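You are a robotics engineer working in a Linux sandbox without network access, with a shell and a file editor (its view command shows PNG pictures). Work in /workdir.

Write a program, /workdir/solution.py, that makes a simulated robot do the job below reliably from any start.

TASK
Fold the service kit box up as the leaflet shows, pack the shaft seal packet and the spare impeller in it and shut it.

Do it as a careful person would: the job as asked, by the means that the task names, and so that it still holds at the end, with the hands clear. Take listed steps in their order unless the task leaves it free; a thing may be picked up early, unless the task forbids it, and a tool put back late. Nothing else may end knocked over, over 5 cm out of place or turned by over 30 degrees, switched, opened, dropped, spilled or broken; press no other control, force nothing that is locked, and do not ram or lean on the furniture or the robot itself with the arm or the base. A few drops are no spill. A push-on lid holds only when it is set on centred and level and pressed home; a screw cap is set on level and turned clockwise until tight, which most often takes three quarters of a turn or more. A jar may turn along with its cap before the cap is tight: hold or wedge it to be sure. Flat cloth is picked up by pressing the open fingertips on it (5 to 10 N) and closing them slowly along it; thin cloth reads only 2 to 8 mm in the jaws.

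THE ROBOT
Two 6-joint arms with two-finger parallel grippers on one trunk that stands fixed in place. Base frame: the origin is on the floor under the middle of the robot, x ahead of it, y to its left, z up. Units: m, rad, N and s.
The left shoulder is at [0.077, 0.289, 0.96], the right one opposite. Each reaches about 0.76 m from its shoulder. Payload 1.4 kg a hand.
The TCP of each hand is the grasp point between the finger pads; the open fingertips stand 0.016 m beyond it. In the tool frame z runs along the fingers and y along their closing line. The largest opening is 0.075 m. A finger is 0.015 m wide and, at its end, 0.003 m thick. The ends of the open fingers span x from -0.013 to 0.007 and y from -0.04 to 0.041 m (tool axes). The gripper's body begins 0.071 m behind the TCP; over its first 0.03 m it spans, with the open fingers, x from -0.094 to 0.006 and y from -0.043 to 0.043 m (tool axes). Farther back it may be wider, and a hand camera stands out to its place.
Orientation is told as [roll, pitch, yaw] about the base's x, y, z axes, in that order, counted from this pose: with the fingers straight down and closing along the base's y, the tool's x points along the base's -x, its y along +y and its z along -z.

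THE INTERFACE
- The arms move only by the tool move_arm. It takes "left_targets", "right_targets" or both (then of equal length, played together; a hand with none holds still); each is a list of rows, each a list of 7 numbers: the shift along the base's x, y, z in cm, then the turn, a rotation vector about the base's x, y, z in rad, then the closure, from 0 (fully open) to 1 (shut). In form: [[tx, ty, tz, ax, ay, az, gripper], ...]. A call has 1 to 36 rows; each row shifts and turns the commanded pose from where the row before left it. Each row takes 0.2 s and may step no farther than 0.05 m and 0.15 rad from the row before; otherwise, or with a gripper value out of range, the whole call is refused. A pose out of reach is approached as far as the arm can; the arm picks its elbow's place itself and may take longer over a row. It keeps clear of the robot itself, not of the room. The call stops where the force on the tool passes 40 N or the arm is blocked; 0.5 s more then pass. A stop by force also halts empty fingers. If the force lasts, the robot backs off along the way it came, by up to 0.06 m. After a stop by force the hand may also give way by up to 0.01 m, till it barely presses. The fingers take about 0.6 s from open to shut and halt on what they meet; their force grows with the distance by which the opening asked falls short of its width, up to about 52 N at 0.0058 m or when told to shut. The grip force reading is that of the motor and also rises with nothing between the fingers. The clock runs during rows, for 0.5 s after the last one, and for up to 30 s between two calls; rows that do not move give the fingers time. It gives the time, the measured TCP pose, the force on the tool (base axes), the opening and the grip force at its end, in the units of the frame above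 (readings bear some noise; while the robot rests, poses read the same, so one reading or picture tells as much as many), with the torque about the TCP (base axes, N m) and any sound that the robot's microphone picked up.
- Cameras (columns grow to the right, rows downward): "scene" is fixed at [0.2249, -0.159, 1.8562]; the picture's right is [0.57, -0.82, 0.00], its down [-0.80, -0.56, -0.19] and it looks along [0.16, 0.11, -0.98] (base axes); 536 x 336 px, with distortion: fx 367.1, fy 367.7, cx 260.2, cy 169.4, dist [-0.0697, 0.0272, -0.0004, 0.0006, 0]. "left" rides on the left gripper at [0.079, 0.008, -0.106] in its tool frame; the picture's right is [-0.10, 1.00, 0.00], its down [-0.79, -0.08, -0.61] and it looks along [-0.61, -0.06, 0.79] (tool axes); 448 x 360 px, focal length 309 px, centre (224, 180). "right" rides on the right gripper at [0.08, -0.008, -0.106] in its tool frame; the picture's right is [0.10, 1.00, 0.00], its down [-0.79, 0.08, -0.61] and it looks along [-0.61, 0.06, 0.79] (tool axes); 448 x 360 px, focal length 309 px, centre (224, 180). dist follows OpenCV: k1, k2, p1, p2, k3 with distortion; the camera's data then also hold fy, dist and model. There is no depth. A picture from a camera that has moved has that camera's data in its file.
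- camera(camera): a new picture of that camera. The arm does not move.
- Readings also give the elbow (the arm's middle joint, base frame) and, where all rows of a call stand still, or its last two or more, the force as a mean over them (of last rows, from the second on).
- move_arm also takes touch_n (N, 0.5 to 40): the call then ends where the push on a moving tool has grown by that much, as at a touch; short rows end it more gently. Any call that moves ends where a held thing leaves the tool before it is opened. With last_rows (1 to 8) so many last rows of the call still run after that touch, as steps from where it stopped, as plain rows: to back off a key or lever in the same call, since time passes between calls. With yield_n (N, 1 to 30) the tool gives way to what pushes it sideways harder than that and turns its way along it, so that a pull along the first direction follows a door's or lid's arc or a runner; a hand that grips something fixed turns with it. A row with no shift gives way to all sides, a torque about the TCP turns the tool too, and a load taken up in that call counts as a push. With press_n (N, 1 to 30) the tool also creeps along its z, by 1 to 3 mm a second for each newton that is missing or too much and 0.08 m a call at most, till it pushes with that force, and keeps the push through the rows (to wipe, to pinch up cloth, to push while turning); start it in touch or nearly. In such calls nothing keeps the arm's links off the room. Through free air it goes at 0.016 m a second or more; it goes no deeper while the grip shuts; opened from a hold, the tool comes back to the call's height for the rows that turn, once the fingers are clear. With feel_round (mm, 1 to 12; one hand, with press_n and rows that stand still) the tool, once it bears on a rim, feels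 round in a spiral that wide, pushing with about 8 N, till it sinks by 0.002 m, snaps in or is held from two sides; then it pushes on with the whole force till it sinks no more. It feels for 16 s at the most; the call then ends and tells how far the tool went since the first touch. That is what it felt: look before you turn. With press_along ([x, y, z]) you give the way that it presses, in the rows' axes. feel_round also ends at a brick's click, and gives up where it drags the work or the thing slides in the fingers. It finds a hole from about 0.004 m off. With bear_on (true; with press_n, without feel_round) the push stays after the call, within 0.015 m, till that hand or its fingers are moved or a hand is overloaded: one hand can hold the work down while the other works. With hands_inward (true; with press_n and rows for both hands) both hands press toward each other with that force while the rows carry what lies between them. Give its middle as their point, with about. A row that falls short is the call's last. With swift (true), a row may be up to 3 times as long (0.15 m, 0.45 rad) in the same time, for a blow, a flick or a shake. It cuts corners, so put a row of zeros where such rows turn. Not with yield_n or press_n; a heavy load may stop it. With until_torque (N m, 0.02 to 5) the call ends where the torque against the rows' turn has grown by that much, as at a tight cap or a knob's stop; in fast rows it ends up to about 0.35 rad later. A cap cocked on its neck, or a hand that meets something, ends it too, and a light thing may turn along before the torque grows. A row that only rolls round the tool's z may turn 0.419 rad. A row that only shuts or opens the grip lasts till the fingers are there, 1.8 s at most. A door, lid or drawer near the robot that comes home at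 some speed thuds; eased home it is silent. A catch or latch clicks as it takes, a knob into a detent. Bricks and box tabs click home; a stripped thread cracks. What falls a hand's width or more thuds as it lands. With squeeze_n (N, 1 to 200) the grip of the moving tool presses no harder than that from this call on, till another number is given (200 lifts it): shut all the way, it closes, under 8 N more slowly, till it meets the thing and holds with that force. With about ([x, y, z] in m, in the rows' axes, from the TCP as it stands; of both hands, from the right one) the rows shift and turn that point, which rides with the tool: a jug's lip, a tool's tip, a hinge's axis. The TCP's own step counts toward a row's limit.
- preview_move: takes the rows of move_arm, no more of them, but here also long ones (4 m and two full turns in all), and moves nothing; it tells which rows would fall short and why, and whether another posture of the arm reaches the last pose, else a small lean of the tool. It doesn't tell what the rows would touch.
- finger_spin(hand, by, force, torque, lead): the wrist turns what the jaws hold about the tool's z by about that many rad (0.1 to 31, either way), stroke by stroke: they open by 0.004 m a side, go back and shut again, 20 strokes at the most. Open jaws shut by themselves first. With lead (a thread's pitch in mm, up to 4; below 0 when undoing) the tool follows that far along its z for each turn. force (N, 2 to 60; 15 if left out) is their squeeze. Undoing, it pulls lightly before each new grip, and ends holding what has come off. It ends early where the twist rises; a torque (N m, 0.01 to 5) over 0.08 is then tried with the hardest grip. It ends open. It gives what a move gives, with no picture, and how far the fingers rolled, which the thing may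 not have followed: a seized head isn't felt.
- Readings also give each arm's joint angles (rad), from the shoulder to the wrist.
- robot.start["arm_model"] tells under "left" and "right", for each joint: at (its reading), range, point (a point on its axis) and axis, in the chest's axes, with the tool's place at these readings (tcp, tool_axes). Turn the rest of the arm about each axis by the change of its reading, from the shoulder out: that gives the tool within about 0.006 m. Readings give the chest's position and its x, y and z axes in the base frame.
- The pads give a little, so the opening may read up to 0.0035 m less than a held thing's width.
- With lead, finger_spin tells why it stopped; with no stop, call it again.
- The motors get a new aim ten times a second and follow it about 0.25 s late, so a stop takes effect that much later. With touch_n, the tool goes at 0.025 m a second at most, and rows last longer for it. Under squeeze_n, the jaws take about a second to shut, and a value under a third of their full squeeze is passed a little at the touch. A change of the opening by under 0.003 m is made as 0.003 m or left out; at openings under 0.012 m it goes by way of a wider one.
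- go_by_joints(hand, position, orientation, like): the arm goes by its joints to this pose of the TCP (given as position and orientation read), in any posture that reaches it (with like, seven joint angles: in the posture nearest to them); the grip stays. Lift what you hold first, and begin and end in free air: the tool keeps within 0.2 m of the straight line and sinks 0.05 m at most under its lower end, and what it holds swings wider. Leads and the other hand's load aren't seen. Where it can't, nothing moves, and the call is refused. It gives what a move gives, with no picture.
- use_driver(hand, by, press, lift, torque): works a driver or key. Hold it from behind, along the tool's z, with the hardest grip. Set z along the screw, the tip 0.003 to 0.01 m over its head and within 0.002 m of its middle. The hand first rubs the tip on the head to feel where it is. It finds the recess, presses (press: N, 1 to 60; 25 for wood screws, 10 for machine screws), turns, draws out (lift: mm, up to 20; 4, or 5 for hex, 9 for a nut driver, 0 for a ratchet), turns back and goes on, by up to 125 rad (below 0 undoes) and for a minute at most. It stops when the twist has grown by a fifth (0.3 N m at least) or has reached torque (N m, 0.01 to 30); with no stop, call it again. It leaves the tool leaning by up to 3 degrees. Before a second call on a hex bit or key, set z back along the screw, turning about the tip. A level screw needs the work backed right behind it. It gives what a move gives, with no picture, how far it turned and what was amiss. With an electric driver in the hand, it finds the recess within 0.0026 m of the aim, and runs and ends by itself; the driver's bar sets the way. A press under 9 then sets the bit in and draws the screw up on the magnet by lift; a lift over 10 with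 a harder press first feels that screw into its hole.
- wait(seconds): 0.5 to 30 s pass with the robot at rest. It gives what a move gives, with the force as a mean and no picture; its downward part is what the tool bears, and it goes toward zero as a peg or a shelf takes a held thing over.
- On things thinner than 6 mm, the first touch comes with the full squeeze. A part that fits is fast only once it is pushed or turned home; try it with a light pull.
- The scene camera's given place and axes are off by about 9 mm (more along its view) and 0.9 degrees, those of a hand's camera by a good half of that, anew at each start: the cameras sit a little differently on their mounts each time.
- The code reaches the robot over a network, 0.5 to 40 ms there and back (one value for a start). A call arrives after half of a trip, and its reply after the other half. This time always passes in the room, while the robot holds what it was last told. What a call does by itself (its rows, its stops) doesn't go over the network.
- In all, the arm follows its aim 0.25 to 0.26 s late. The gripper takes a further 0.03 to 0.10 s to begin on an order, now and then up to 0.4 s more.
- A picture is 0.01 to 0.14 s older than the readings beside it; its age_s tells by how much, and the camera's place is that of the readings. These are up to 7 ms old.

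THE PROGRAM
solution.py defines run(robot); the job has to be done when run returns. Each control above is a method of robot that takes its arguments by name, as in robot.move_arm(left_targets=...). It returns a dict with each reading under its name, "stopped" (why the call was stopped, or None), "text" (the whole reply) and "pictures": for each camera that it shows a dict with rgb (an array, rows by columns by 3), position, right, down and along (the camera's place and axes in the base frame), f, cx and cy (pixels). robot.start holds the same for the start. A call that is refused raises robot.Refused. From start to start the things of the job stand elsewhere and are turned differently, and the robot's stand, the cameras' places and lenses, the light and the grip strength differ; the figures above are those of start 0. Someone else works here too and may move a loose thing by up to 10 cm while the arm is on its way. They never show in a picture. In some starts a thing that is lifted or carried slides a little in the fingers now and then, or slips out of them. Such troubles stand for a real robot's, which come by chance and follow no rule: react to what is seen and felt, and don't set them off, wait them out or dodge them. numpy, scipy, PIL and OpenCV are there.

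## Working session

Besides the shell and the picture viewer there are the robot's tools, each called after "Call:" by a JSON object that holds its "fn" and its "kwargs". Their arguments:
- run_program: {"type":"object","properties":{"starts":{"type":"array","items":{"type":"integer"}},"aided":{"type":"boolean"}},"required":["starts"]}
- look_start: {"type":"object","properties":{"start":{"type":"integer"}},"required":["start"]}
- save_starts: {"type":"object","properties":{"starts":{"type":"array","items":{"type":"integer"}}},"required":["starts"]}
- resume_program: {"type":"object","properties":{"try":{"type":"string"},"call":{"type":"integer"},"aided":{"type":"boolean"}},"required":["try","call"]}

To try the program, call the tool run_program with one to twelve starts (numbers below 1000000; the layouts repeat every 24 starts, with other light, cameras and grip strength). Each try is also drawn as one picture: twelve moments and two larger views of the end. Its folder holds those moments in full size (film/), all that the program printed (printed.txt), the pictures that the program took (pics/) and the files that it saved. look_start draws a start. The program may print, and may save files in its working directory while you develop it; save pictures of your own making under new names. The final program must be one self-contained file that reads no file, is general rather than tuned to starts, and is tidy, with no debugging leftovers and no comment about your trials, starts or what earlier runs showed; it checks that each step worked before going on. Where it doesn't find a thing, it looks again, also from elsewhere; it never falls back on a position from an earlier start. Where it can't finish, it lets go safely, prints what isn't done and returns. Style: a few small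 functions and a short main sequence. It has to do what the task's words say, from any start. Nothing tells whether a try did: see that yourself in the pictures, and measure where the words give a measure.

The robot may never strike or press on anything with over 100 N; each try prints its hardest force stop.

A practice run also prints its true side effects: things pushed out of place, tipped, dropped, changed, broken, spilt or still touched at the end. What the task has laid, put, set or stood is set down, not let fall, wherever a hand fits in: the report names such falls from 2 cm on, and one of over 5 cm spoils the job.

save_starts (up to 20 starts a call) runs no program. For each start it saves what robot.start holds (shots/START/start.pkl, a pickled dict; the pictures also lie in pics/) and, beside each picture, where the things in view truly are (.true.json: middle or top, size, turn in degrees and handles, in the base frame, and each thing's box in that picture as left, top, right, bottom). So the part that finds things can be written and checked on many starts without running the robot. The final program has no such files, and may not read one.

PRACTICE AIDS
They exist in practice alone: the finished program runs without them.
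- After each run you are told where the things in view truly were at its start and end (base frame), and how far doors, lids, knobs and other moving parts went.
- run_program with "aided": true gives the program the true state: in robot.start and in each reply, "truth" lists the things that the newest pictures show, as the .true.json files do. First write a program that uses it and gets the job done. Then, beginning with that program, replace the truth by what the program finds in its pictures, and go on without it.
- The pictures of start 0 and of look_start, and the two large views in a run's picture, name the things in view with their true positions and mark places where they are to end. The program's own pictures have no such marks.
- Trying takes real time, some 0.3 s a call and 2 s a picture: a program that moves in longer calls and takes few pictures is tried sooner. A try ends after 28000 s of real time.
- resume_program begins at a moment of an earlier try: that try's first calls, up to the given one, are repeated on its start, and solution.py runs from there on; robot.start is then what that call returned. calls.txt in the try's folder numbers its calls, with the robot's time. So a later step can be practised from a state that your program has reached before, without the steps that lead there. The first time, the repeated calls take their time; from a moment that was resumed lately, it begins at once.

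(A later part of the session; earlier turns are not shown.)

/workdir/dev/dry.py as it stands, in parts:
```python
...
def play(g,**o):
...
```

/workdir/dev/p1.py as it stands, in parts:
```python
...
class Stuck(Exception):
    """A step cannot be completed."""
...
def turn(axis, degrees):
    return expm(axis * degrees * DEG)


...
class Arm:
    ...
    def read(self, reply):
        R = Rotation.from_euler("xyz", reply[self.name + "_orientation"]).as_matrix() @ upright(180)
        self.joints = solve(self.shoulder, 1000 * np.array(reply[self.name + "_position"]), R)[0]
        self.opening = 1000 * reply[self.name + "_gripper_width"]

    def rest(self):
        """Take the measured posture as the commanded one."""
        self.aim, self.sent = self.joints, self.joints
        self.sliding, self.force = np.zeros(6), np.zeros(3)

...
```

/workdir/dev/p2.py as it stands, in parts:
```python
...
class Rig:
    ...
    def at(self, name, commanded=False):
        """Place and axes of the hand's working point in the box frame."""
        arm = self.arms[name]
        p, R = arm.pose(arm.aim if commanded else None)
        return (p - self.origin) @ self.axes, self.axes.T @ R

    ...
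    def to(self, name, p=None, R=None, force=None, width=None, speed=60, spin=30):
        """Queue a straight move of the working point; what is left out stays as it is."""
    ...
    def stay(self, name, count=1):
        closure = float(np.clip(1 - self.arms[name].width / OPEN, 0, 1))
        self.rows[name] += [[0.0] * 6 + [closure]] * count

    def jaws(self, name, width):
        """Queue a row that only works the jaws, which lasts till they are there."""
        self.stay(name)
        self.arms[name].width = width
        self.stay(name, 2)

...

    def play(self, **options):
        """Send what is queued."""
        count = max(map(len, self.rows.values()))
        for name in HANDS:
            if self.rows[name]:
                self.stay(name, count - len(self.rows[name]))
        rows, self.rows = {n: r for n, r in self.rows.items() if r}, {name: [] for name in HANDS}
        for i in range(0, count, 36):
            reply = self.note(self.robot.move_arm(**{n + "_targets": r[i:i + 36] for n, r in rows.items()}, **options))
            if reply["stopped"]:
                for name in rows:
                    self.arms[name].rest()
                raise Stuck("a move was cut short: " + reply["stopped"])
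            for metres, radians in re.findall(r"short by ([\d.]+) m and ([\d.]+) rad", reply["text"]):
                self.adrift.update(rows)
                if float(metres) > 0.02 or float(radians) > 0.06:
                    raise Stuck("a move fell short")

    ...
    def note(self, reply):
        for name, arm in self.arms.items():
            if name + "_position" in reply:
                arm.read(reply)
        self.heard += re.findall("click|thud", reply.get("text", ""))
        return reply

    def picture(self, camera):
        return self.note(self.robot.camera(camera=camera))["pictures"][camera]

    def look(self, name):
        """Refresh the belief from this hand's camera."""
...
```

```bash
cd /workdir; sed -n 330,600p dev/p3.py
```

```text
def back_off(rig, name, stations):
    for s in stations[::-1]:
        rig.arms[name].point = s.point
        rig.to(name, s.place, s.axes, 0 * Z, s.opening)


def set_after(held):
    """The angle to which a crease springs back."""
    return 0.635 * held - 6


def jaws_across(out, side, lean, tilt):
    """Tool axes with the jaws closing across a crease; the fingers lean along it and tilt toward the free edge."""
    along = np.cross(out, Z)
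    return turn(along, tilt) @ turn(out, lean) @ upright(np.arctan2(along[1], along[0]) / DEG + side)


def finger(out, axes, opening):
    """The fingertip that lies farther along `out`, in the tool frame."""
    return TIP + np.sign(out @ axes[:, 1]) * opening / 2 * Y


# a point on its crease, the direction to its free edge, its length, the force that bends it there, places along it
Flap = namedtuple("Flap", "crease out length bend slides")
FLAPS = {"flap": Flap(FLAP * Y, Y, 44.7, 4.2, (-35, 0, 35)),
         "front": Flap(-END * Y, -Y, 109.2, 2.3, (-12, 0, 12)), "top": Flap(-129.6 * Y, -Y, 56.2, 4, (-12, 0, 12))}
for _m, _tag in ((1, "+"), (-1, "-")):
    FLAPS["side" + _tag] = Flap(_m * SIDE * X, _m * X, 53.5, 3.7, (-40, -20, 0, 20, 40))
    FLAPS["wing" + _tag] = Flap(_m * WING * X + 215 * Y, _m * X, 45.5, 3.7, (-15, 0, 15))
EDGE_PUSH = 8.3


def hook_choices(flap):
    """Places along the crease, sides for the camera, leans and tilts, with their costs."""
    choices = list(product(flap.slides, (0, 180), range(-24, 25, 6), (-8, -18, -28)))
    return choices, [(lean / 35) ** 2 + abs(slide) / 300 + tilt / 100 for slide, _, lean, tilt in choices]


def hook_route(flap, angles, slide, side, lean, tilt):
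    """The outer finger at the flat flap's edge, and then behind the flap at each of the angles."""
    crease, out, length, bend, _ = flap
    crease = crease + slide * np.abs(np.cross(out, Z)) + 6 * abs(np.sin(lean * DEG)) * Z
    axes = jaws_across(out, side, lean, -7)
    stations = [Station(crease + length * out, axes, OPEN, finger(out, axes, OPEN), -out, -3 * Z - EDGE_PUSH * out)]
    for angle in angles:
        now, opening = np.interp(angle, (70, 125), (-7, tilt)), np.interp(angle, (60, 100), (OPEN, 26))
        T, axes = turn(np.cross(out, Z), angle), jaws_across(out, side, lean, now)
        overlap = np.interp(angle, (55, 85, 100, 135), (8, 13, 13, 9))
        place = T @ (length * out - CARD / 2 * Z - overlap * turn(np.cross(out, Z), max(90 - angle + now, 0)) @ out)
        place[2] = max(4, place[2] + CARD / 2)
        stations.append(Station(crease + place, axes, opening, finger(out, axes, opening), T @ Z if angle < 50 else None,
                                bend * T @ (Z - np.interp(angle, (35, 70), (1, 0)) * out)))
    return stations


def lift_edge(rig, name, flap, edge, axes):
    """Press a finger's pad against a flat flap's edge and carry the edge up by friction. Tells whether it came."""
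    holder, out = other(name), flap.out
    held, press = rig.arms[holder].force @ rig.axes, min(EDGE_PUSH, 3 * flap.bend)
    rig.to(name, edge + 9 * out + 16 * Z, axes, speed=100)
    rig.stay(name)
    rig.to(name, edge + 9 * out, speed=25)
    rig.to(name, force=-4 * Z)
    rig.to(name, edge, force=-4 * Z - 6 * out, speed=15)
    rig.to(holder, force=held + 2 * out)
    rig.stay(name, 2)
    rig.play()
    rig.debug("at edge", name)
    crease = rig.at(name)[0] * [1, 1, 0] + edge[2] * Z - flap.length * out
    rig.to(name, force=-2 * Z - press * out)
    rig.to(holder, force=held + (press - 4.5) * out)
    for angle in np.r_[0:21:1.5, 21:40:3]:
        T = turn(np.cross(out, Z), angle)
        rig.to(name, crease + flap.length * T @ out, force=T @ (flap.bend * min(0.08 + angle / 16.5, 1) * Z - press * out))
    rig.stay(name, 15)
    rig.play()
    rig.debug("lifted", name)
    came = np.linalg.norm(rig.at(name)[0] - rig.at(name, commanded=True)[0]) < 4.6 * press
    rig.to(name, force=np.zeros(3))
    rig.to(holder, force=held)
    rig.to(name, crease + (flap.length + 12) * out + 38 * Z)
    return came


def lift_flap(rig, name, flap, choice):
    """Raise a flat flap's edge far enough for a finger to get behind it."""
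    edge, = hook_route(flap, (), *choice)
    rig.arms[name].point = edge.point
    if not any(lift_edge(rig, name, flap, edge.place, jaws_across(flap.out, *choice[1:3], tilt))
               for tilt in (-7, -4, -10, -6, -3, -12)):
        raise Stuck("a flap could not be lifted")
    rig.to(name, edge.place + 12 * flap.out + 5 * Z, edge.axes)
    rig.play(); rig.debug("released", name)


def bear_down(rig, name, station, depth):
    """Press ever harder till the finger has sunk by the given depth, and hold it there."""
    way = unit(station.force / np.linalg.norm(station.force) - Z)
    rig.to(name, force=8 * way)
    rig.stay(name, 3)
    rig.play()
    start, force, sunk = rig.at(name)[0], 8, 0
    for _ in range(25):
        force = np.clip(force + np.clip((depth - sunk) / 4, -1, 1.5), 8, 20)
        rig.to(name, start + sunk * unit(station.force), force=force * way)
        rig.stay(name)
        rig.play()
        sunk = (rig.at(name)[0] - start) @ unit(station.force)
        rig.debug(f"bear {force:.1f} {sunk:.1f}", name)
        if sunk > depth - 1:
            break
    rig.to(name, force=(force - 3) * way)
    rig.stay(name, 15)
    rig.play()
    rig.debug("held", name)


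def fold_flap(rig, panel, holds, over):
    """Lift a flap's edge, hook the finger behind it, carry it past upright and hold it till the crease has set."""
    flap = FLAPS[panel]
    choices, cost = hook_choices(flap)
    name, choice = team_up(rig, choices, lambda *c: hook_route(flap, (60, min(100, over), over), *c), cost, holds)
    lift_flap(rig, name, flap, choice)
    if panel.startswith("side"):
        stations = hook_route(flap, np.linspace(15, 138, 13), *choice)[1:]
        sweep(rig, name, stations, 0)
        bear_down(rig, name, stations[-1], 10.5)
    else:
        flap = flap._replace(length=min(flap.length, 97))
        stations = hook_route(flap, np.arange(over, 10, -11)[::-1], *choice)[1:]
        sweep(rig, name, stations)
    back_off(rig, name, stations[5:])
    withdraw(rig, name, other(name))
    rig.belief.loosen(3, 1)
    rig.belief.expect(panel, set_after(over), 6)


BASE_PLACES = np.array([[x, y, CARD] for x in range(-40, 41, 20) for y in range(-60, 61, 20)])
LID_PLACES = np.array([[x, y, CARD] for x in (-45, -20, 0, 20, 45) for y in (170, 190, 210, 230)])


def nip(rig, name, squeeze=20):
    """Shut the jaws and tell whether they hold a single sheet of card."""
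    rig.jaws(name, 0)
    rig.play(squeeze_n=squeeze)
    rig.debug("nipped", name)
    return 1 < rig.arms[name].opening < 4.5


def fold_ear(rig, m, n, holds):
    """Take an ear by its upper edge, swing it in past square and hold it till its crease has set."""
    wall, panel = "side" + "+-"[m < 0], ("front" if n < 0 else "back") + " ear" + "+-"[m < 0]

    def route(side, lean, early, over, count=5):
        stations = []
        for k, angle in enumerate(np.linspace(rig.belief.angle(panel) + early, over, count)):
            R, t = panel_frame(rig, panel, **{panel: angle, wall: min(rig.belief.angle(wall), 88)})
            toward = np.angle(complex(*(n * R[:2, 1])), deg=True)
            stations.append(Station(R @ vec(m * 126, n * (EAR + 37), CARD / 2) + t,
                                    leaning(toward, lean) @ upright(toward + side), 0 if k else 60, TIP, None, 0 * Z))
        return stations

    choices = list(product((0, 180), range(-24, 25, 6), (8, 22), (148,) if n < 0 else (148, 134, 120)))
    cost = [(lean / 40) ** 2 + early / 200 + (148 - over) / 100 for _, lean, early, over in choices]
    name, choice = team_up(rig, choices, route, cost, holds)
    first, *stations = route(*choice, 18)
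    rig.to(name, first.place + 25 * Z, first.axes, width=66)
    rig.to(name, first.place)
    rig.play()
    if not nip(rig, name):
        raise Stuck("the " + panel + " was missed")
    for s in stations:
        rig.to(name, s.place, s.axes, 0.7 * Z)
    rig.stay(name, 40)
    rig.play()
    rig.debug("held", name)
    back_off(rig, name, stations[11:])
    rig.play()
    rig.debug("back", name)
    withdraw(rig, name, other(name))
    rig.belief.loosen(3, 1)
    rig.belief.expect(panel, set_after(choice[-1]), 8)


FRONT_HOLDS = np.array([[x, y, CARD] for x in (-25, 0, 25) for y in (15, 30, 45, 55)])
RAISE_HOLDS = np.array([[x, y, CARD] for x in (-25, 0, 25) for y in (10, 25, 40)])
# the angles of the front wall, its top and its inner wall; how far along that the finger pushes; how hard ahead and down
ROLL = [(15, 10, 0, 52, 0, 0), (28, 10, 0, 44, 0, 0), (40, 10, 0, 38, 0.5, 0), (52, 10, 0, 32, 1.5, 0), (64, 12, 0, 28, 2, 0),
        (76, 15, 0, 26, 2.5, 0), (88, 20, 2, 26, 3, 0.5), (90, 32, 5, 26, 4, 2), (90, 46, 7, 26, 4, 4), (90, 60, 8, 26, 4, 6),
        (90, 74, 9, 26, 3, 7), (90, 88, 10, 26, 2, 8), (90, 90, 14, 28, 2, 8), (90, 90, 22, 30, 2, 8),
        (90, 90, 32, 32, 1, 7), (90, 90, 42, 35, 0, 7), (90, 90, 50, 39, 0, 6), (90, 90, 57, 43, 0, 5), (90, 90, 62, 46, 0, 4)]


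def click_tabs(rig, name):
    """Pinch the rolled wall flat, wring the eased jaws down it till its tabs click, and press its top level."""
    arm = rig.arms[name]
    rig.heard.clear()
    for squeeze in (15, 35, 45, 55):
        if arm.opening > 10:
            rig.jaws(name, 0)
            rig.stay(name, 5)
            rig.play(squeeze_n=squeeze)
            rig.debug("pinched", name)
    if arm.opening > 10:
        raise Stuck("the inner wall does not go down")
    arm.point, arm.aim, flat = TIP, arm.joints, arm.opening
    wall, axes = rig.at(name)[0] * [1, 1, 0], rig.at(name)[1]
    for ease in (0.7, 0.2, 1.1, -0.5):
        if "click" not in rig.heard:
            rig.to(name, force=0 * Z)
            rig.jaws(name, 13)
            rig.to(name, wall + 16 * Z, axes, force=2 * Z)
            rig.jaws(name, flat + ease)
            rig.stay(name, 4)
            rig.play(squeeze_n=200)
            rig.debug("eased", name)
            rig.to(name, force=-14 * Z)
            for twist in (7, -7, 7, 0):
                rig.to(name, R=turn(Y, twist) @ axes)
            rig.play()
            rig.debug("slid", name)
    rig.to(name, force=0 * Z)
    rig.jaws(name, 26)
    rig.play(squeeze_n=30)
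    rig.to(name, wall + 72 * Z)
    rig.jaws(name, 2)
    rig.to(name, wall + 57 * Z + Y, speed=25)
    rig.to(name, force=-16 * Z)
    rig.stay(name, 15)
    rig.play()
    rig.debug("topped", name)
    if "click" not in rig.heard:
        raise Stuck("the tabs did not click")


def roll_front(rig, holds):
    """Push the front wall upright, roll its inner wall over the ears and squeeze the two together till the tabs click."""
    def route(slide, side, lean, tilt, steps=[ROLL[k] for k in (0, 6, 11, -1)]):
        stations = []
        for front, top, inner, radius, ahead, down in steps:
            R, t = panel_frame(rig, "inner", front=front, top=top, inner=inner)
            place, normal = R @ vec(slide, -136.5 - radius, 0) + t, R[:, 2]
            axes = jaws_across(-Y, side, lean, -np.interp(top + inner, (90, 140), (tilt, 0)))
            opening = np.interp(top + inner, (100, 125), (58, place[1] + END + 6))
            back = np.array([[0, 0, 0], [0, 3, 0], [0, 7.5, -13]]) * [1, np.sign(axes[1, 1]), 1] @ axes.T
            stations.append(Station(place - (back @ normal).max() * normal, axes, opening, finger(Y, axes, opening),
                                    None, vec(0, ahead, -down)))
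        return stations

    choices = list(product((-15, 0, 15), (0, 180), range(-24, 25, 6), (-10, 0, 10, 20)))
    name, choice = team_up(rig, choices, route, [(lean / 35) ** 2 + abs(slide) / 300 - tilt / 50
                                                 for slide, _, lean, tilt in choices], holds)
    rig.jaws(name, 58)
    sweep(rig, name, route(*choice, ROLL), 2)
    click_tabs(rig, name)
    withdraw(rig, name, other(name))
    rig.belief.loosen(3, 1)
    for panel in ("front", "top", "inner", "front ear+", "front ear-", "side+", "side-"):
        rig.belief.expect(panel, 90, 2)
```

```bash
cd /workdir; cat dev/p1b.py; cat dev/devkit.py; cat dev/dry.py; cat dev/scan.py; cat dev/log.sh; cat dev/last.sh; cat dev/mos.py
```

```text
from p1 import *


# ---------------------------------------------------------------- the table seen from above

CELL = 4.0
GRID = np.stack([*np.meshgrid(np.arange(0, 1000, CELL), np.arange(-600, 720, CELL), indexing="ij"),
                 np.full((250, 330), TABLE)], -1)


def cells(points):
    """Column and row in the grid."""
    return ((points[..., :2] - GRID[0, 0, :2]) / CELL)[..., ::-1]


def disc(radius):
    return cv2.getStructuringElement(cv2.MORPH_ELLIPSE, (2 * int(radius) + 1,) * 2)


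def grown(mask, radius):
    return cv2.dilate(mask.astype(np.uint8), disc(radius)) > 0


def blobs(mask, smallest_radius):
    """The connected parts of a mask, largest first, without what is thin."""
    count, labels, stats, _ = cv2.connectedComponentsWithStats(
        cv2.morphologyEx(mask.astype(np.uint8), cv2.MORPH_OPEN, disc(smallest_radius)))
    return [labels == 1 + i for i in np.argsort(-stats[1:, cv2.CC_STAT_AREA])[:12]]


def filled(mask):
    """The convex hull of a mask."""
    hull = np.zeros(mask.shape, np.uint8)
    if mask.any():
        cv2.fillConvexPoly(hull, cv2.convexHull(cv2.findNonZero(mask.astype(np.uint8))), 1)
    return hull > 0


def distance_to(mask):
    return CELL * cv2.distanceTransform((~mask).astype(np.uint8), cv2.DIST_L2, 5)


def tones(view):
    """Warmth (red over blue) and lightness of every pixel, as logarithms."""
    level = np.log(gaussian_filter(view.rgb, (0.7, 0.7, 0)) + 4)
    return level[..., 0] - level[..., 2], level.mean(2)


def table_tone(warmth, lightness):
    """Warmth and lightness of the table, which is the coolest large and bright area."""
    bright = lightness > np.percentile(lightness, 90) - 0.6
    counts, edges = np.histogram(warmth[bright], np.arange(-0.6, 1, 0.01))
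    counts = gaussian_filter(counts.astype(float), 1.5)
    peaks = (counts >= np.roll(counts, 1)) & (counts >= np.roll(counts, -1)) & (counts > 0.3 * counts.max())
    tone = edges[peaks.argmax()] + 0.005
    return tone, np.median(lightness[bright & (np.abs(warmth - tone) < 0.03)])


def silhouette(eye, origin, yaw, angles):
    """The grid cells that the box hides from a camera."""
    mask = np.zeros(GRID.shape[:2], np.uint8)
    for R, t, (corners, _, _) in zip(*fold_up(origin, yaw, angles)[:2], OUTLINES):
        ray = np.c_[corners, np.full(len(corners), CARD)] @ R.T + t - eye
        spots = cells(eye + ray * (TABLE - eye[2]) / np.minimum(ray[:, 2:], -1))
        cv2.fillConvexPoly(mask, np.round(16 * spots).astype(np.int32), 1, shift=4)
    return mask > 0


class Overview:
    """A picture laid out on the table's plane."""

    def __init__(self, view, arms, tone=None):
        self.eye = view.position
        uv = view.project(GRID)
        hidden = covered(view, [hull for arm in arms for hull in hand_hulls(arm)], 4)
        self.seen = (sample(hidden.astype(np.float32), uv, 1) < 0.5) & ((GRID - self.eye) @ view.axes[:, 2] > 30)
        warmth, lightness = (sample(image, uv) for image in tones(view))
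        ahead = self.seen & (GRID[..., 0] > 300) & (GRID[..., 0] < 750) & (np.abs(GRID[..., 1]) < 400)
        self.tone = tone or table_tone(warmth[ahead], lightness[ahead])
        self.warmth, self.lightness = warmth - self.tone[0], lightness - self.tone[1]

    def find_box(self, origin, yaws, angles):
        """The place and yaw at which the box's silhouette covers the most card, and how much of it agrees."""
        card = (np.clip((self.warmth - 0.33) / 0.1, -1, 1) * self.seen * (self.lightness > -1.2)).astype(np.float32)
        card[self.seen & (self.lightness <= -1.2)] = -0.3
        column, row = np.round(cells(origin)).astype(int)
        origin, best = GRID[row, column], (-np.inf,)
        for yaw in yaws:
            shape = silhouette(self.eye, origin, yaw, angles)
            kernel = 2 * shape.astype(np.float32) - grown(shape, 4)
            rows, columns = np.nonzero(kernel)
            top, left = min(rows.min(), row), min(columns.min(), column)
            response = cv2.filter2D(card, -1, kernel[top:rows.max() + 1, left:columns.max() + 1],
                                    anchor=(int(column - left), int(row - top)), borderType=cv2.BORDER_CONSTANT)
            at = np.unravel_index(response.argmax(), response.shape)
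            best = max(best, (response[at], yaw, at))
        place = GRID[best[2]]
        shape = silhouette(self.eye, place, best[1], angles) & self.seen
        return place, best[1], np.sum(card[shape] > 0) / max(shape.sum(), 800)

    def find_furniture(self, box):
        """The table's top and the standing leaflet, given the cells that the box hides."""
        lit = self.seen & (self.lightness > -0.6)
        bare = blobs(lit & (np.abs(self.warmth) < 0.06) | box, 3)
        cream = blobs(lit & (self.warmth > 0.08) & ~grown(box, 5) & filled(bare[0] | (GRID[..., 0] > 600)), 3)
        return filled(bare[0] & ~box), filled(cream[0]) if cream and cream[0].sum() > 600 else np.zeros_like(box)

    def find_items(self, allowed):
        """The middles of the blue packet and of the brass impeller, where they are seen."""
        found = {}
        for name, mask, area, height in (("packet", self.warmth < -0.1, 70 * 50, 18),
                                         ("impeller", self.warmth > 0.07, np.pi * 27 ** 2, 16)):
            mask = cv2.morphologyEx((mask & self.seen & allowed).astype(np.uint8), cv2.MORPH_CLOSE, disc(2))
            parts = [b for b in blobs(mask, 3) if 0.4 < b.sum() * CELL ** 2 / area < 3]
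            if parts:
                part = min(parts, key=lambda b: abs(np.log(b.sum() * CELL ** 2 / area / 1.3)) + 2 - 2 * b.sum() / filled(b).sum())
                ray = GRID[part].mean(0) - self.eye
                found[name] = (self.eye + ray * (1 + height / 2 / ray[2])) * [1, 1, 0] + TABLE * Z
        return found
import sys,os,pickle,glob,time,numpy as np,cv2
np.set_printoptions(precision=1,suppress=True,linewidth=220)
SHORT={'left side':'side-','right side':'side+','left front ear':'front ear-','right front ear':'front ear+','left back ear':'back ear-','right back ear':'back ear+',
 'front wall':'front','wall top':'top','inner wall':'inner','back wall':'back','lid':'lid','lid flap':'flap','left lid wing':'wing-','right lid wing':'wing+'}
AB={'side-':'s-','side+':'s+','front ear-':'fe-','front ear+':'fe+','back ear-':'be-','back ear+':'be+','front':'fr','top':'tp','inner':'in','back':'bk','lid':'ld','flap':'fl','wing-':'w-','wing+':'w+'}
class Spy:
    "wraps the robot: counts calls, keeps the truth"
    def __init__(s,robot):
        s.r=robot; s.start=robot.start; s.Refused=robot.Refused; s.T={}; s.n=0; s.pics=[]; s.take(robot.start)
    def take(s,r):
        if 'clock' in r: s.clock=r['clock']
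        if 'left_position' in r: s.last=r
        t=r.get('truth',[]); t=t if isinstance(t,list) else t['things']
        for x in t: n=x['name'].replace('service kit box ',''); s.T[SHORT.get(n,n)]=x
    def __getattr__(s,k):
        f=getattr(s.r,k)
        def g(**kw):
            r=f(**kw); s.n+=1; s.take(r)
            if k!='preview_move':
                odd=[l for l in r['text'].split('\n') if l and not l.startswith(('stops so far','left_','right_','clock','chest','left joints','right joints'))]
                if odd and k!='camera': print('   !',s.n,str(odd)[:300])
            if k=='camera': s.pics.append(dict(n=s.n,cam=kw['camera'],pic=r['pictures'][kw['camera']],r={a:b for a,b in s.last.items() if a.startswith(('left_','right_'))},T=dict(s.T)))
            return r
        return g
    def ang(s,n): return s.T[n]['now']
    def box(s): b=s.T['service kit box']; return np.array(b['centre'])*1000,b['yaw']
def show(rig,tag,hands='',est=False):
    s=rig.robot; o=[f'{s.n} {tag}']
    for h,a in rig.arms.items():
        if h[0] in hands: o.append(f"{h[0]}:"+'%.0f,%.0f,%.0f'%tuple(rig.at(h)[0])+' P%.0f,%.0f,%.0f'%tuple(rig.push(h))+f" w{a.opening:.1f} g{s.last[h+'_grasp_force']:.0f}")
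    if 'service kit box' in s.T:
        c,y=s.box(); b=np.r_[c,y,s.T['service kit box']['tilt']]; old=s.__dict__.setdefault('old',{})
        if est or np.abs(b-old.get('b',0)).max()>2.5: o.append(f"box{c.round().astype(int)} {y:.0f} t{b[4]:.0f}"); old['b']=b
        for n,t in s.T.items():
            if 'now' in t and (abs(t['now']-old.get(n,0))>1 or est and abs(t['now'])>1.5): o.append(f"{AB[n]}={t['now']:.0f}"); old[n]=t['now']
    if est: o.append(f"| est{rig.belief.x[:4]} "+' '.join(f"{AB[n]}={rig.belief.angle(n):.0f}" for n in AB if abs(rig.belief.angle(n))>0.9))
    print(*o)
def key(r): return f"{r['clock']:.1f}_"+'_'.join(f'{v:.3f}' for v in list(r['left_position'])+list(r['right_position']))
def staged(robot,Rig,stages):
    "runs the stages; after each one a checkpoint is saved, which a resumed run picks up"
    sys.stdout=open('log.txt','w',buffering=1)
    spy=Spy(robot); first=0; rig=None
    if robot.start['clock']>0:
        best=None
        for f in glob.glob('/workdir/dev/ck/*.key'):
            v=np.loadtxt(f); d=abs(v[0]-spy.clock)*0.003+np.abs(v[1:]-np.r_[spy.last['left_position'],spy.last['right_position']]).sum()
            if best is None or d<best[0]: best=(d,f)
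        print('resume',best); rig,name,spy.T,spy.n=pickle.load(open(best[1][:-4]+'.pkl','rb')); rig.robot=spy; spy.take(robot.start); rig.note(robot.start)
        for h,a in rig.arms.items(): a.cal=rig.belief.x[rig.belief.CAL[h]]
        first=[f.__name__ for f in stages].index(name)+1
    else: rig=Rig(spy)
    try:
        for f in stages[first:]:
            f(rig); spy.take(spy.wait(seconds=0.5)); show(rig,'== '+f.__name__,est=True)
            rig.robot=None; p=f"/workdir/dev/ck/{os.path.basename(os.getcwd())}_{f.__name__}"
            pickle.dump((rig,f.__name__,spy.T,spy.n),open(p+'.pkl','wb')); rig.robot=spy
            np.savetxt(p+'.key',np.r_[spy.clock,spy.last['left_position'],spy.last['right_position']])
    except Exception:
        import traceback; print(traceback.format_exc()[-1500:]); show(rig,'failed','lr',True)
    pickle.dump(spy.pics,open('pics.pkl','wb'))
"dry run: python3 dev/dry.py CHECKPOINT stage... ; arms follow their aims exactly"
import sys; sys.path.insert(0,'/workdir/dev'); sys.path.insert(0,'/workdir')
import solution as S, pickle, collections, time
from solution import *
class Fake:
    n=0; clock=0; T={}; last=collections.defaultdict(lambda:9.0)
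    def ang(s,n): return 0
    def box(s): return np.zeros(3),0
def play(g,**o):
    for h,r in g.rows.items():
        r=np.array(r)
        if len(r):
            a,b=np.linalg.norm(r[:,:3],axis=1).max(),np.linalg.norm(r[:,3:6],axis=1).max()
            if a>5 or b>0.15: print('  ROW TOO LONG',h,a,b)
        arm=g.arms[h]; arm.joints=arm.aim; arm.opening=arm.width if arm.width>0 else 2.3
    def bl(arm):
        tcp,R,_,p=chain(arm.shoulder,arm.sent); return np.r_[tcp+BALLS*[1,arm.opening/75,1]@R.T,p[3:4],0.6*p[3:4]+0.4*p[2:3]]
    gap=(cdist(*map(bl,g.arms.values()))-RADII-RADII[:,None]).min()
    if gap<15: print('  GAP',round(gap))
    g.rows={h:[] for h in HANDS}; g.heard.append('click')
Rig.play=play; Rig.picture=lambda g,c:None; Rig.look=lambda g,h:1; Rig.debug=lambda *a:None; S.trueang=S.truebox=S.fine=lambda *g:None; S.show=lambda *a,**k:None
g=pickle.load(open('/workdir/dev/ck/'+sys.argv[1]+'.pkl','rb'))[0]; g.robot=Fake()
for h,a in g.arms.items(): a.cal=g.belief.x[g.belief.CAL[h]]
for n in sys.argv[2:]:
    t=time.time(); getattr(S,n)(g); print('==',n,round(time.time()-t,1))
"python3 dev/scan.py OP angles x,y,yaw ... : plan scores"
import sys,os; sys.path.insert(0,'/workdir/dev'); sys.path.insert(0,'/workdir')
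import solution as S, p3, pickle
from solution import *
class Done(Exception): pass
real=share_out
def team(*a):
    r=real(*a); raise Done('%5.2f %s %s'%(r[0],r[1][0],np.array(r[4][:3]).round(1)))
p3.share_out=team
g=pickle.load(open('/workdir/dev/ck/'+os.environ.get('CK','030_start21_calib')+'.pkl','rb'))[0]
for kv in sys.argv[2].split(','):
    if '=' in kv: k,v=kv.split('='); g.belief.expect(k.replace('_',' '),float(v),1)
for p in sys.argv[3:]:
    x,y,yaw=map(float,p.split(',')); g.belief.x[:2]=x,y; g.belief.x[3]=yaw; g.use_box_frame(); o=[]
    for op in sys.argv[1].split(','):
        try: getattr(S,op)(g)
        except Done as e: o.append(str(e))
    print(p,*o,sep=' | ',flush=True)
#!/bin/bash
/workdir/dev/last.sh ${2:-4} ${3:-0.9} ${4:-8} ${1:-250} | sed 's/swept \[[^]]*\] \[[^]]*\]/sw/; s/ w[0-9.]* g[0-2] / /; s/ w[0-9.]* g[0-2]$//; s/| est.*//' | cut -c1-150
#!/bin/bash
# prints log of newest run and makes a mosaic of its pictures
cd /workdir; R=$(ls -d runs/*/ | sort -V | tail -1); echo $R
cat $R/log.txt 2>/dev/null | grep -v "^    \|^  File\|^resume\|^Traceback\|stops so far.: [0-9]*.\]" | cut -c1-260 | tail -${4:-80}
python3 dev/mos.py dev/out/m.png ${1:-4} ${2:-0.9} rot $(ls $R/pics/*.png | grep -v /000_ | tail -${3:-12})
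import sys,cv2,numpy as np,glob,os
# usage: mos.py out cols scale [rot] files...
out=sys.argv[1]; cols=int(sys.argv[2]); sc=float(sys.argv[3]); fs=sys.argv[4:]
rot=False
if fs[0]=='rot': rot=True; fs=fs[1:]
ims=[]
for f in fs:
    im=cv2.imread(f)
    if rot and ('left' in os.path.basename(f) or 'right' in os.path.basename(f)): im=im[::-1,::-1].copy()
    im=cv2.resize(im,None,fx=sc,fy=sc,interpolation=cv2.INTER_CUBIC if sc>1 else cv2.INTER_AREA)
    cv2.putText(im,os.path.basename(f)[:-4],(3,14),0,0.5,(0,255,255),1)
    ims.append(im)
H=max(i.shape[0] for i in ims); W=max(i.shape[1] for i in ims)
rows=(len(ims)+cols-1)//cols
m=np.zeros((rows*H,cols*W,3),np.uint8)
for k,i in enumerate(ims): m[k//cols*H:k//cols*H+i.shape[0],k%cols*W:k%cols*W+i.shape[1]]=i
cv2.imwrite(out,m)
```

```bash
cd /workdir; ls runs | tail -5; dev/log.sh 60; tail -20 runs/091_start21/calls.txt
```

```text
087_start21
088_start21
089_start21
090_start21
091_start21
runs/091_start21/
right [ 1.3  0.8 26.3] (0, 0, -6, 20) hold [ 0. 55.  6.] [-0.  -5.  -8.7] [ 0.   8.7 -5. ]
198 hold 0.91 l:-5,61,2 P0,0,-18 box[390 -34 741] 20 t0 fe-=88 s-=89 in=1 tp=1 fr=48 be-=-32 be+=-35 s+=89 fe+=87
look 0.89
222 held r:-1,-46,14 P0,-2,-2 fe-=90 in=51 tp=98 fr=90 s+=90 fe+=90
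224 pinched r:-2,-48,10 P0,-2,-2 w25.9 g10 in=63 tp=96
226 pinched r:-2,-55,11 P-0,-1,-3 w8.6 g38 in=110 tp=71
228 eased r:-6,-73,15 P0,-0,2 w10.3 g7 tp=69
   ! 229 ['stopped in row 9 (right hand): the held thing left the tool; the commanded pose is now the measured one']
p1.Stuck: a move was cut short: stopped in row 9 (right hand): the held thing left the tool; the commanded pose is now the measured one

229 failed l:-1,54,5 P0,0,-20 r:-2,-73,5 P-0,0,-1 w9.6 g3 box[391 -34 742] 20 t0 fe-=90 s-=90 in=102 tp=79 fr=90 be-=-32 be+=-35 s+=88 fe+=90 
210 421.8 s move_arm
211 422.9 s move_arm
212 424.0 s move_arm
213 425.0 s move_arm
214 425.9 s move_arm
215 426.8 s move_arm
216 427.7 s move_arm
217 428.6 s move_arm
218 429.6 s move_arm
219 430.5 s move_arm
220 431.4 s move_arm
221 432.4 s move_arm
222 433.3 s move_arm
223 436.2 s move_arm
224 436.2 s camera
225 438.4 s move_arm
226 438.4 s camera
227 442.1 s move_arm
228 442.2 s camera
229 444.9 s move_arm
```

View /workdir/start0/pics/000_scene.png

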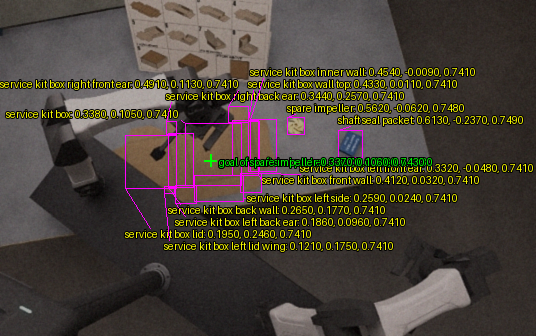

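```bash
cd /workdir; python3 - <<'E'
import re
s=open('dev/p3.py').read()
s=s.replace("for ease in (0.7, 0.2, 1.1, -0.5):","for ease in (0, 0.3, -0.4):")
s=s.replace("rig.to(name, force=-14 * Z)\n            for twist","rig.to(name, force=-15 * Z)\n            for twist")
open('dev/p3.py','w').write(s)
s=open('dev/p2.py').read()
s=s.replace("""                for name in rows:
                    self.arms[name].rest()
""","""                for arm in self.arms.values():
                    arm.rest()
""")
open('dev/p2.py','w').write(s)
E
sed -i 's/^SNAP=.*/SNAP=("slid","topped")/' solution.py; python3 dev/dry.py 078_start21_front roll ear3 ear4
```

```text
right [ 1.3  0.8 26.3] (0, 0, -6, 20) hold [ 0. 55.  6.] [-0.  -5.  -8.7] [ 0.   8.7 -5. ]
look 1
== roll 0.7
left [ 0.8  0.7 29.7] (0, 6, 8, 148) hold [-86.5 -25.   26. ] [ 0.   5.  -8.7] [-0.  -8.7 -5. ]
look 1
== ear3 0.3
right [ 0.7  0.9 33.8] (180, 12, 8, 148) hold [ 45. 210.   4.] [-1.5  0.9 -9.8] [-8.5  4.9  1.7]
look 1
== ear4 1.0
```

Call:
{"fn": "resume_program", "kwargs": {"try": "078_start21", "call": 195, "aided": true}}

```text
start 21: the program ran to its end; ended at 442 s after 30 calls; force stops 0; side effects: kit box is still touched; kit box front is still touched; kit box inner is still touched; picture: runs/092_start21/film.png
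truly, at the start (base frame, m): service kit box middle [0.501, 0.055, 0.741], turned 19.0 degrees; shaft seal packet middle [0.767, -0.179, 0.749], turned -83.0 degrees; service kit box inside top [0.5, 0.056, 0.743], turned 19.0 degrees; spare impeller middle [0.632, -0.221, 0.748], turned -42.0 degrees; service kit box lid flap middle [0.407, 0.334, 0.741], turned to 0.0 degrees (shut 90.0, open 0.0); service kit box left front ear middle [0.426, -0.079, 0.741], turned to -0.0 degrees (shut 90.0, open 0.0); service kit box lid middle [0.436, 0.245, 0.741], turned to 0.0 degrees (shut 90.0, open 0.0); service kit box left side middle [0.393, 0.018, 0.741], turned to -0.0 degrees (shut 90.0, open 0.0); service kit box left lid wing middle [0.339, 0.216, 0.741], turned to 0.0 degrees (shut 90.0, open 0.0); service kit box right lid wing middle [0.532, 0.281, 0.741], turned to 0.0 degrees (shut 90.0, open 0.0); service kit box inner wall middle [0.552, -0.1, 0.741], turned to -0.0 degrees (shut 90.0, open 0.0); service kit box wall top middle [0.543, -0.072, 0.741], turned to -0.0 degrees (shut 90.0, open 0.0); service kit box front wall middle [0.534, -0.043, 0.741], turned to -0.0 degrees (shut 90.0, open 0.0); service kit box left back ear middle [0.361, 0.116, 0.741], turned to 0.0 degrees (shut 90.0, open 0.0); service kit box back wall middle [0.468, 0.152, 0.741], turned to -0.0 degrees (shut 90.0, open 0.0); service kit box right back ear middle [0.575, 0.188, 0.741], turned to 0.0 degrees (shut 90.0, open 0.0)
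truly, at the end (base frame, m): service kit box middle [0.391, -0.034, 0.741], turned 20.0 degrees; shaft seal packet middle [0.767, -0.179, 0.749], turned -83.0 degrees; service kit box inside top [0.39, -0.032, 0.743], turned 20.0 degrees; spare impeller middle [0.632, -0.221, 0.748], turned -42.0 degrees; service kit box inner wall middle [0.414, -0.1, 0.771], turned to 109.3 degrees (shut 90.0, open 0.0); service kit box front wall middle [0.416, -0.106, 0.768], turned to 89.9 degrees (shut 90.0, open 0.0); service kit box wall top middle [0.415, -0.103, 0.796], turned to 69.4 degrees (shut 90.0, open 0.0); service kit box back wall middle [0.356, 0.063, 0.742], turned to 0.2 degrees (shut 90.0, open 0.0); service kit box left front ear middle [0.361, -0.122, 0.768], turned to 89.6 degrees (shut 90.0, open 0.0); service kit box right front ear middle [0.469, -0.084, 0.768], turned to 89.6 degrees (shut 90.0, open 0.0); service kit box left back ear middle [0.262, 0.024, 0.768], turned to -31.9 degrees (shut 90.0, open 0.0); service kit box left side middle [0.309, -0.063, 0.768], turned to 90.1 degrees (shut 90.0, open 0.0); service kit box right side middle [0.472, -0.005, 0.768], turned to 90.1 degrees (shut 90.0, open 0.0); service kit box right back ear middle [0.455, 0.092, 0.768], turned to -35.2 degrees (shut 90.0, open 0.0); service kit box lid middle [0.323, 0.156, 0.742], turned to -0.2 degrees (shut 90.0, open 0.0); service kit box left lid wing middle [0.226, 0.124, 0.742], turned to 0.3 degrees (shut 90.0, open 0.0)
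truly, parts that move: service kit box lid flap turns from 90 (shut) to 0 (open) degrees: 0 at the start, 0 to 0.3 on the way, 0.3 at the end; service kit box left front ear turns from 90 (shut) to 0 (open) degrees: -0 at the start, -0 to 90.1 on the way, 89.6 at the end; service kit box lid turns from 90 (shut) to 0 (open) degrees: 0 at the start, -0.2 to 0 on the way, -0.2 at the end; service kit box left side turns from 90 (shut) to 0 (open) degrees: -0 at the start, -0 to 90.1 on the way, 90.1 at the end; service kit box left lid wing turns from 90 (shut) to 0 (open) degrees: 0 at the start, 0 to 0.3 on the way, 0.3 at the end; service kit box right lid wing turns from 90 (shut) to 0 (open) degrees: 0 at the start, 0 to 0.5 on the way, 0.5 at the end; service kit box inner wall turns from 90 (shut) to 0 (open) degrees: -0 at the start, -0 to 110.2 on the way, 109.3 at the end; service kit box wall top turns from 90 (shut) to 0 (open) degrees: -0 at the start, -0 to 98.4 on the way, 69.4 at the end
```

```bash
cd /workdir; dev/log.sh 30
```

```text
runs/092_start21/
right [ 1.3  0.8 26.3] (0, 0, -6, 20) hold [ 0. 55.  6.] [-0.  -5.  -8.7] [ 0.   8.7 -5. ]
198 hold 0.97 l:-4,61,2 P0,-0,-19 box[390 -34 741] 20 t0 fe-=88 s-=89 in=1 tp=1 fr=48 be-=-32 be+=-35 s+=89 fe+=87
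look 0.89
222 held r:-2,-47,13 P0,-2,-2 fe-=90 in=53 tp=98 fr=90 s+=90 fe+=90
223 pinched r:-2,-48,11 P0,-2,-1 w25.9 g12 in=62 tp=97
224 pinched r:-2,-54,11 P-0,-1,-3 w8.8 g22 in=110 tp=70
   ! 225 ['stopped in row 10 (right hand): the held thing left the tool; the commanded pose is now the measured one']
p1.Stuck: a move was cut short: stopped in row 10 (right hand): the held thing left the tool; the commanded pose is now the measured one

225 failed l:-2,56,5 P0,-0,-0 r:-5,-72,16 P-0,0,-1 w10.3 g4 box[391 -34 741] 20 t0 fe-=90 s-=90 in=109 tp=69 fr=90 be-=-32 be+=-35 s+=90 fe+=90 
```

```bash
cd /workdir; python3 - <<'E'
s=open('dev/p2.py').read()
s=s.replace('''    def play(self, **options):
        """Send what is queued."""
''','''    def play(self, may_slip=False, **options):
        """Send what is queued. With `may_slip`, the hands go on to their goals when card slides out of the jaws."""
''')
s=s.replace("""                for arm in self.arms.values():
                    arm.rest()
                raise Stuck("a move was cut short: " + reply["stopped"])
""","""                for name, arm in self.arms.items():
                    goal, force = self.at(name, commanded=True), arm.force @ self.axes
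                    arm.rest()
                    self.adrift.add(name)
                    if may_slip and "held thing" in reply["stopped"]:
                        self.to(name, *goal, force)
                if any(self.rows.values()):
                    return self.play(may_slip)
                raise Stuck("a move was cut short: " + reply["stopped"])
""")
open('dev/p2.py','w').write(s)
s=open('dev/p3.py').read()
s=s.replace("""            rig.to(name, wall + 16 * Z, axes, force=2 * Z)
            rig.jaws(name, flat + ease)
            rig.stay(name, 4)
            rig.play(squeeze_n=200)
""","""            rig.to(name, wall + 16 * Z, axes, force=2 * Z)
            rig.play(may_slip=True, squeeze_n=200)
            rig.jaws(name, flat + ease)
            rig.stay(name, 4)
            rig.play(may_slip=True)
""")
s=s.replace("""                rig.to(name, R=turn(Y, twist) @ axes)
            rig.play()
""","""                rig.to(name, R=turn(Y, twist) @ axes)
            rig.play(may_slip=True)
""")
s=s.replace("for ease in (0, 0.3, -0.4):","for ease in (0.3, 0, 0.7, -0.4):")
open('dev/p3.py','w').write(s)
E
python3 dev/dry.py 078_start21_front roll
```

```text
right [ 1.3  0.8 26.3] (0, 0, -6, 20) hold [ 0. 55.  6.] [-0.  -5.  -8.7] [ 0.   8.7 -5. ]
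look 1
== roll 0.7
```

Call:
{"fn": "resume_program", "kwargs": {"try": "078_start21", "call": 195, "aided": true}}

```text
start 21: the program ran to its end; ended at 603 s after 89 calls; force stops 0; side effects: none; picture: runs/093_start21/film.png
truly, at the start (base frame, m): service kit box middle [0.501, 0.055, 0.741], turned 19.0 degrees; shaft seal packet middle [0.767, -0.179, 0.749], turned -83.0 degrees; service kit box inside top [0.5, 0.056, 0.743], turned 19.0 degrees; spare impeller middle [0.632, -0.221, 0.748], turned -42.0 degrees; service kit box lid flap middle [0.407, 0.334, 0.741], turned to 0.0 degrees (shut 90.0, open 0.0); service kit box left front ear middle [0.426, -0.079, 0.741], turned to -0.0 degrees (shut 90.0, open 0.0); service kit box lid middle [0.436, 0.245, 0.741], turned to 0.0 degrees (shut 90.0, open 0.0); service kit box left side middle [0.393, 0.018, 0.741], turned to -0.0 degrees (shut 90.0, open 0.0); service kit box left lid wing middle [0.339, 0.216, 0.741], turned to 0.0 degrees (shut 90.0, open 0.0); service kit box right lid wing middle [0.532, 0.281, 0.741], turned to 0.0 degrees (shut 90.0, open 0.0); service kit box inner wall middle [0.552, -0.1, 0.741], turned to -0.0 degrees (shut 90.0, open 0.0); service kit box wall top middle [0.543, -0.072, 0.741], turned to -0.0 degrees (shut 90.0, open 0.0); service kit box front wall middle [0.534, -0.043, 0.741], turned to -0.0 degrees (shut 90.0, open 0.0); service kit box left back ear middle [0.361, 0.116, 0.741], turned to 0.0 degrees (shut 90.0, open 0.0); service kit box back wall middle [0.468, 0.152, 0.741], turned to -0.0 degrees (shut 90.0, open 0.0); service kit box right back ear middle [0.575, 0.188, 0.741], turned to 0.0 degrees (shut 90.0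, open 0.0)
truly, at the end (base frame, m): service kit box middle [0.391, -0.034, 0.742], turned 20.0 degrees; shaft seal packet middle [0.767, -0.179, 0.749], turned -83.0 degrees; service kit box inside top [0.39, -0.032, 0.743], turned 20.0 degrees; spare impeller middle [0.632, -0.221, 0.748], turned -42.0 degrees; service kit box lid flap middle [0.289, 0.243, 0.742], turned to 0.2 degrees (shut 90.0, open 0.0); service kit box lid middle [0.321, 0.155, 0.741], turned to 0.7 degrees (shut 90.0, open 0.0); service kit box left front ear middle [0.362, -0.123, 0.769], turned to 89.9 degrees (shut 90.0, open 0.0); service kit box right lid wing middle [0.416, 0.193, 0.742], turned to 0.4 degrees (shut 90.0, open 0.0); service kit box wall top middle [0.416, -0.103, 0.795], turned to 85.0 degrees (shut 90.0, open 0.0); service kit box left lid wing middle [0.224, 0.123, 0.742], turned to 0.3 degrees (shut 90.0, open 0.0); service kit box front wall middle [0.417, -0.106, 0.768], turned to 89.5 degrees (shut 90.0, open 0.0); service kit box inner wall middle [0.415, -0.099, 0.769], turned to 94.2 degrees (shut 90.0, open 0.0); service kit box left side middle [0.309, -0.064, 0.768], turned to 88.9 degrees (shut 90.0, open 0.0); service kit box back wall middle [0.355, 0.063, 0.742], turned to -0.9 degrees (shut 90.0, open 0.0); service kit box right back ear middle [0.419, 0.056, 0.769], turned to 86.7 degrees (shut 90.0, open 0.0); service kit box left back ear middle [0.311, 0.015, 0.769], turned to 88.9 degrees (shut 90.0, open 0.0)
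truly, parts that move: service kit box lid flap turns from 90 (shut) to 0 (open) degrees: 0 at the start, 0 to 0.3 on the way, 0.2 at the end; service kit box left front ear turns from 90 (shut) to 0 (open) degrees: -0 at the start, -0 to 90.1 on the way, 89.9 at the end; service kit box lid turns from 90 (shut) to 0 (open) degrees: 0 at the start, -0.3 to 3.9 on the way, 0.7 at the end; service kit box left side turns from 90 (shut) to 0 (open) degrees: -0 at the start, -0 to 91.4 on the way, 88.9 at the end; service kit box left lid wing turns from 90 (shut) to 0 (open) degrees: 0 at the start, 0 to 0.3 on the way, 0.3 at the end; service kit box right lid wing turns from 90 (shut) to 0 (open) degrees: 0 at the start, 0 to 0.5 on the way, 0.4 at the end; service kit box inner wall turns from 90 (shut) to 0 (open) degrees: -0 at the start, -0 to 110.5 on the way, 94.2 at the end; service kit box wall top turns from 90 (shut) to 0 (open) degrees: -0 at the start, -0 to 98.3 on the way, 85 at the end
```

```bash
cd /workdir; dev/log.sh 40
```

```text
runs/093_start21/
right [ 1.3  0.8 26.3] (0, 0, -6, 20) hold [ 0. 55.  6.] [-0.  -5.  -8.7] [ 0.   8.7 -5. ]
198 hold 0.97 l:-4,61,2 P0,0,-19 box[390 -34 741] 20 t0 fe-=88 s-=89 in=1 tp=1 fr=48 be-=-32 be+=-35 s+=89 fe+=87
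look 0.84
222 held r:-3,-45,12 P0,-2,-2 fe-=90 in=52 tp=98 fr=90 s+=90 fe+=90
223 pinched r:-2,-48,11 P0,-2,-1 w25.5 g10 in=63 tp=96
224 pinched r:-2,-55,12 P-0,-0,-3 w8.7 g39 in=110 tp=70
226 eased r:-6,-72,14 P1,-0,3 in=109
228 slid r:10,-74,2 P-1,0,-11 w8.5 g58 box[396 -35 741] 22 t0
   ! 230 ['stopped in row 4 (right hand): the held thing left the tool; the commanded pose is now the measured one']
231 eased r:-3,-73,19 P0,0,1 w8.5 g59 in=110 bk=1
233 slid r:-2,-73,12 P0,0,-14 w8.5 g59 in=109 tp=71 bk=0
235 eased r:-4,-72,19 P0,-0,1 w10.1 g8 tp=69
237 slid r:2,-73,2 P-0,0,-11 w9.7 g5 in=100 tp=80 s+=89
   ! 239 ['heard: click, click']
239 eased r:-4,-73,16 P0,-0,2 w9.0 g28
241 slid r:-2,-73,11 P0,0,-14 w8.8 g28
244 topped r:-0,-73,54 P-0,0,-16 in=94 tp=85
250 == roll box[396 -33 741] 21 t0 fe-=90 s-=90 in=94 tp=85 fr=90 be-=-32 be+=-35 s+=89 fe+=90 
left [ 0.8  0.7 29.7] (0, 6, 8, 148) hold [-86.5 -25.   26. ] [ 0.   5.  -8.7] [-0.  -8.7 -5. ]
253 hold 0.80 r:-87,-24,23 P-0,-0,1 w2.3 g26 box[392 -35 742] 20 t0
look 0.91
257 nipped l:106,107,36 P-0,-0,1 w2.5 g20 be+=-28
260 held l:68,41,40 P0,-0,0 w2.5 g20 s-=91 be+=146
261 back l:49,70,40 P0,0,0 w2.6 g19 be+=96
267 == ear3 box[391 -34 742] 20 t0 fe-=90 s-=91 in=94 tp=85 fr=90 be-=-32 be+=87 s+=89 fe+=90 
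right [ 0.7  0.9 33.8] (180, 12, 8, 148) hold [ 45. 210.   4.] [-1.5  0.9 -9.8] [-8.5  4.9  1.7]
270 hold 0.85 l:46,208,1 P-0,1,-18
look 0.61
   ! 273 ["right hand out of reach, approached as far as the arm can: row 5 (row 5: the arm would meet the robot's body; short by 0.004 m and 0.0 rad)
274 nipped r:-102,110,41 P0,-0,-1 w2.3 g20 s-=89 be-=-24 bk=-1
277 held r:-61,33,45 P-1,2,-2 w2.3 g19 box[391 -34 747] 20 t2 ld=4 be-=150 bk=-2
278 back r:-40,65,45 P-1,1,-1 w2.3 g19 be-=100
284 == ear4 box[391 -34 742] 20 t0 fe-=90 ld=1 s-=89 in=94 tp=85 fr=90 be-=89 bk=-1 be+=87 s+=89 fe+=90 
```

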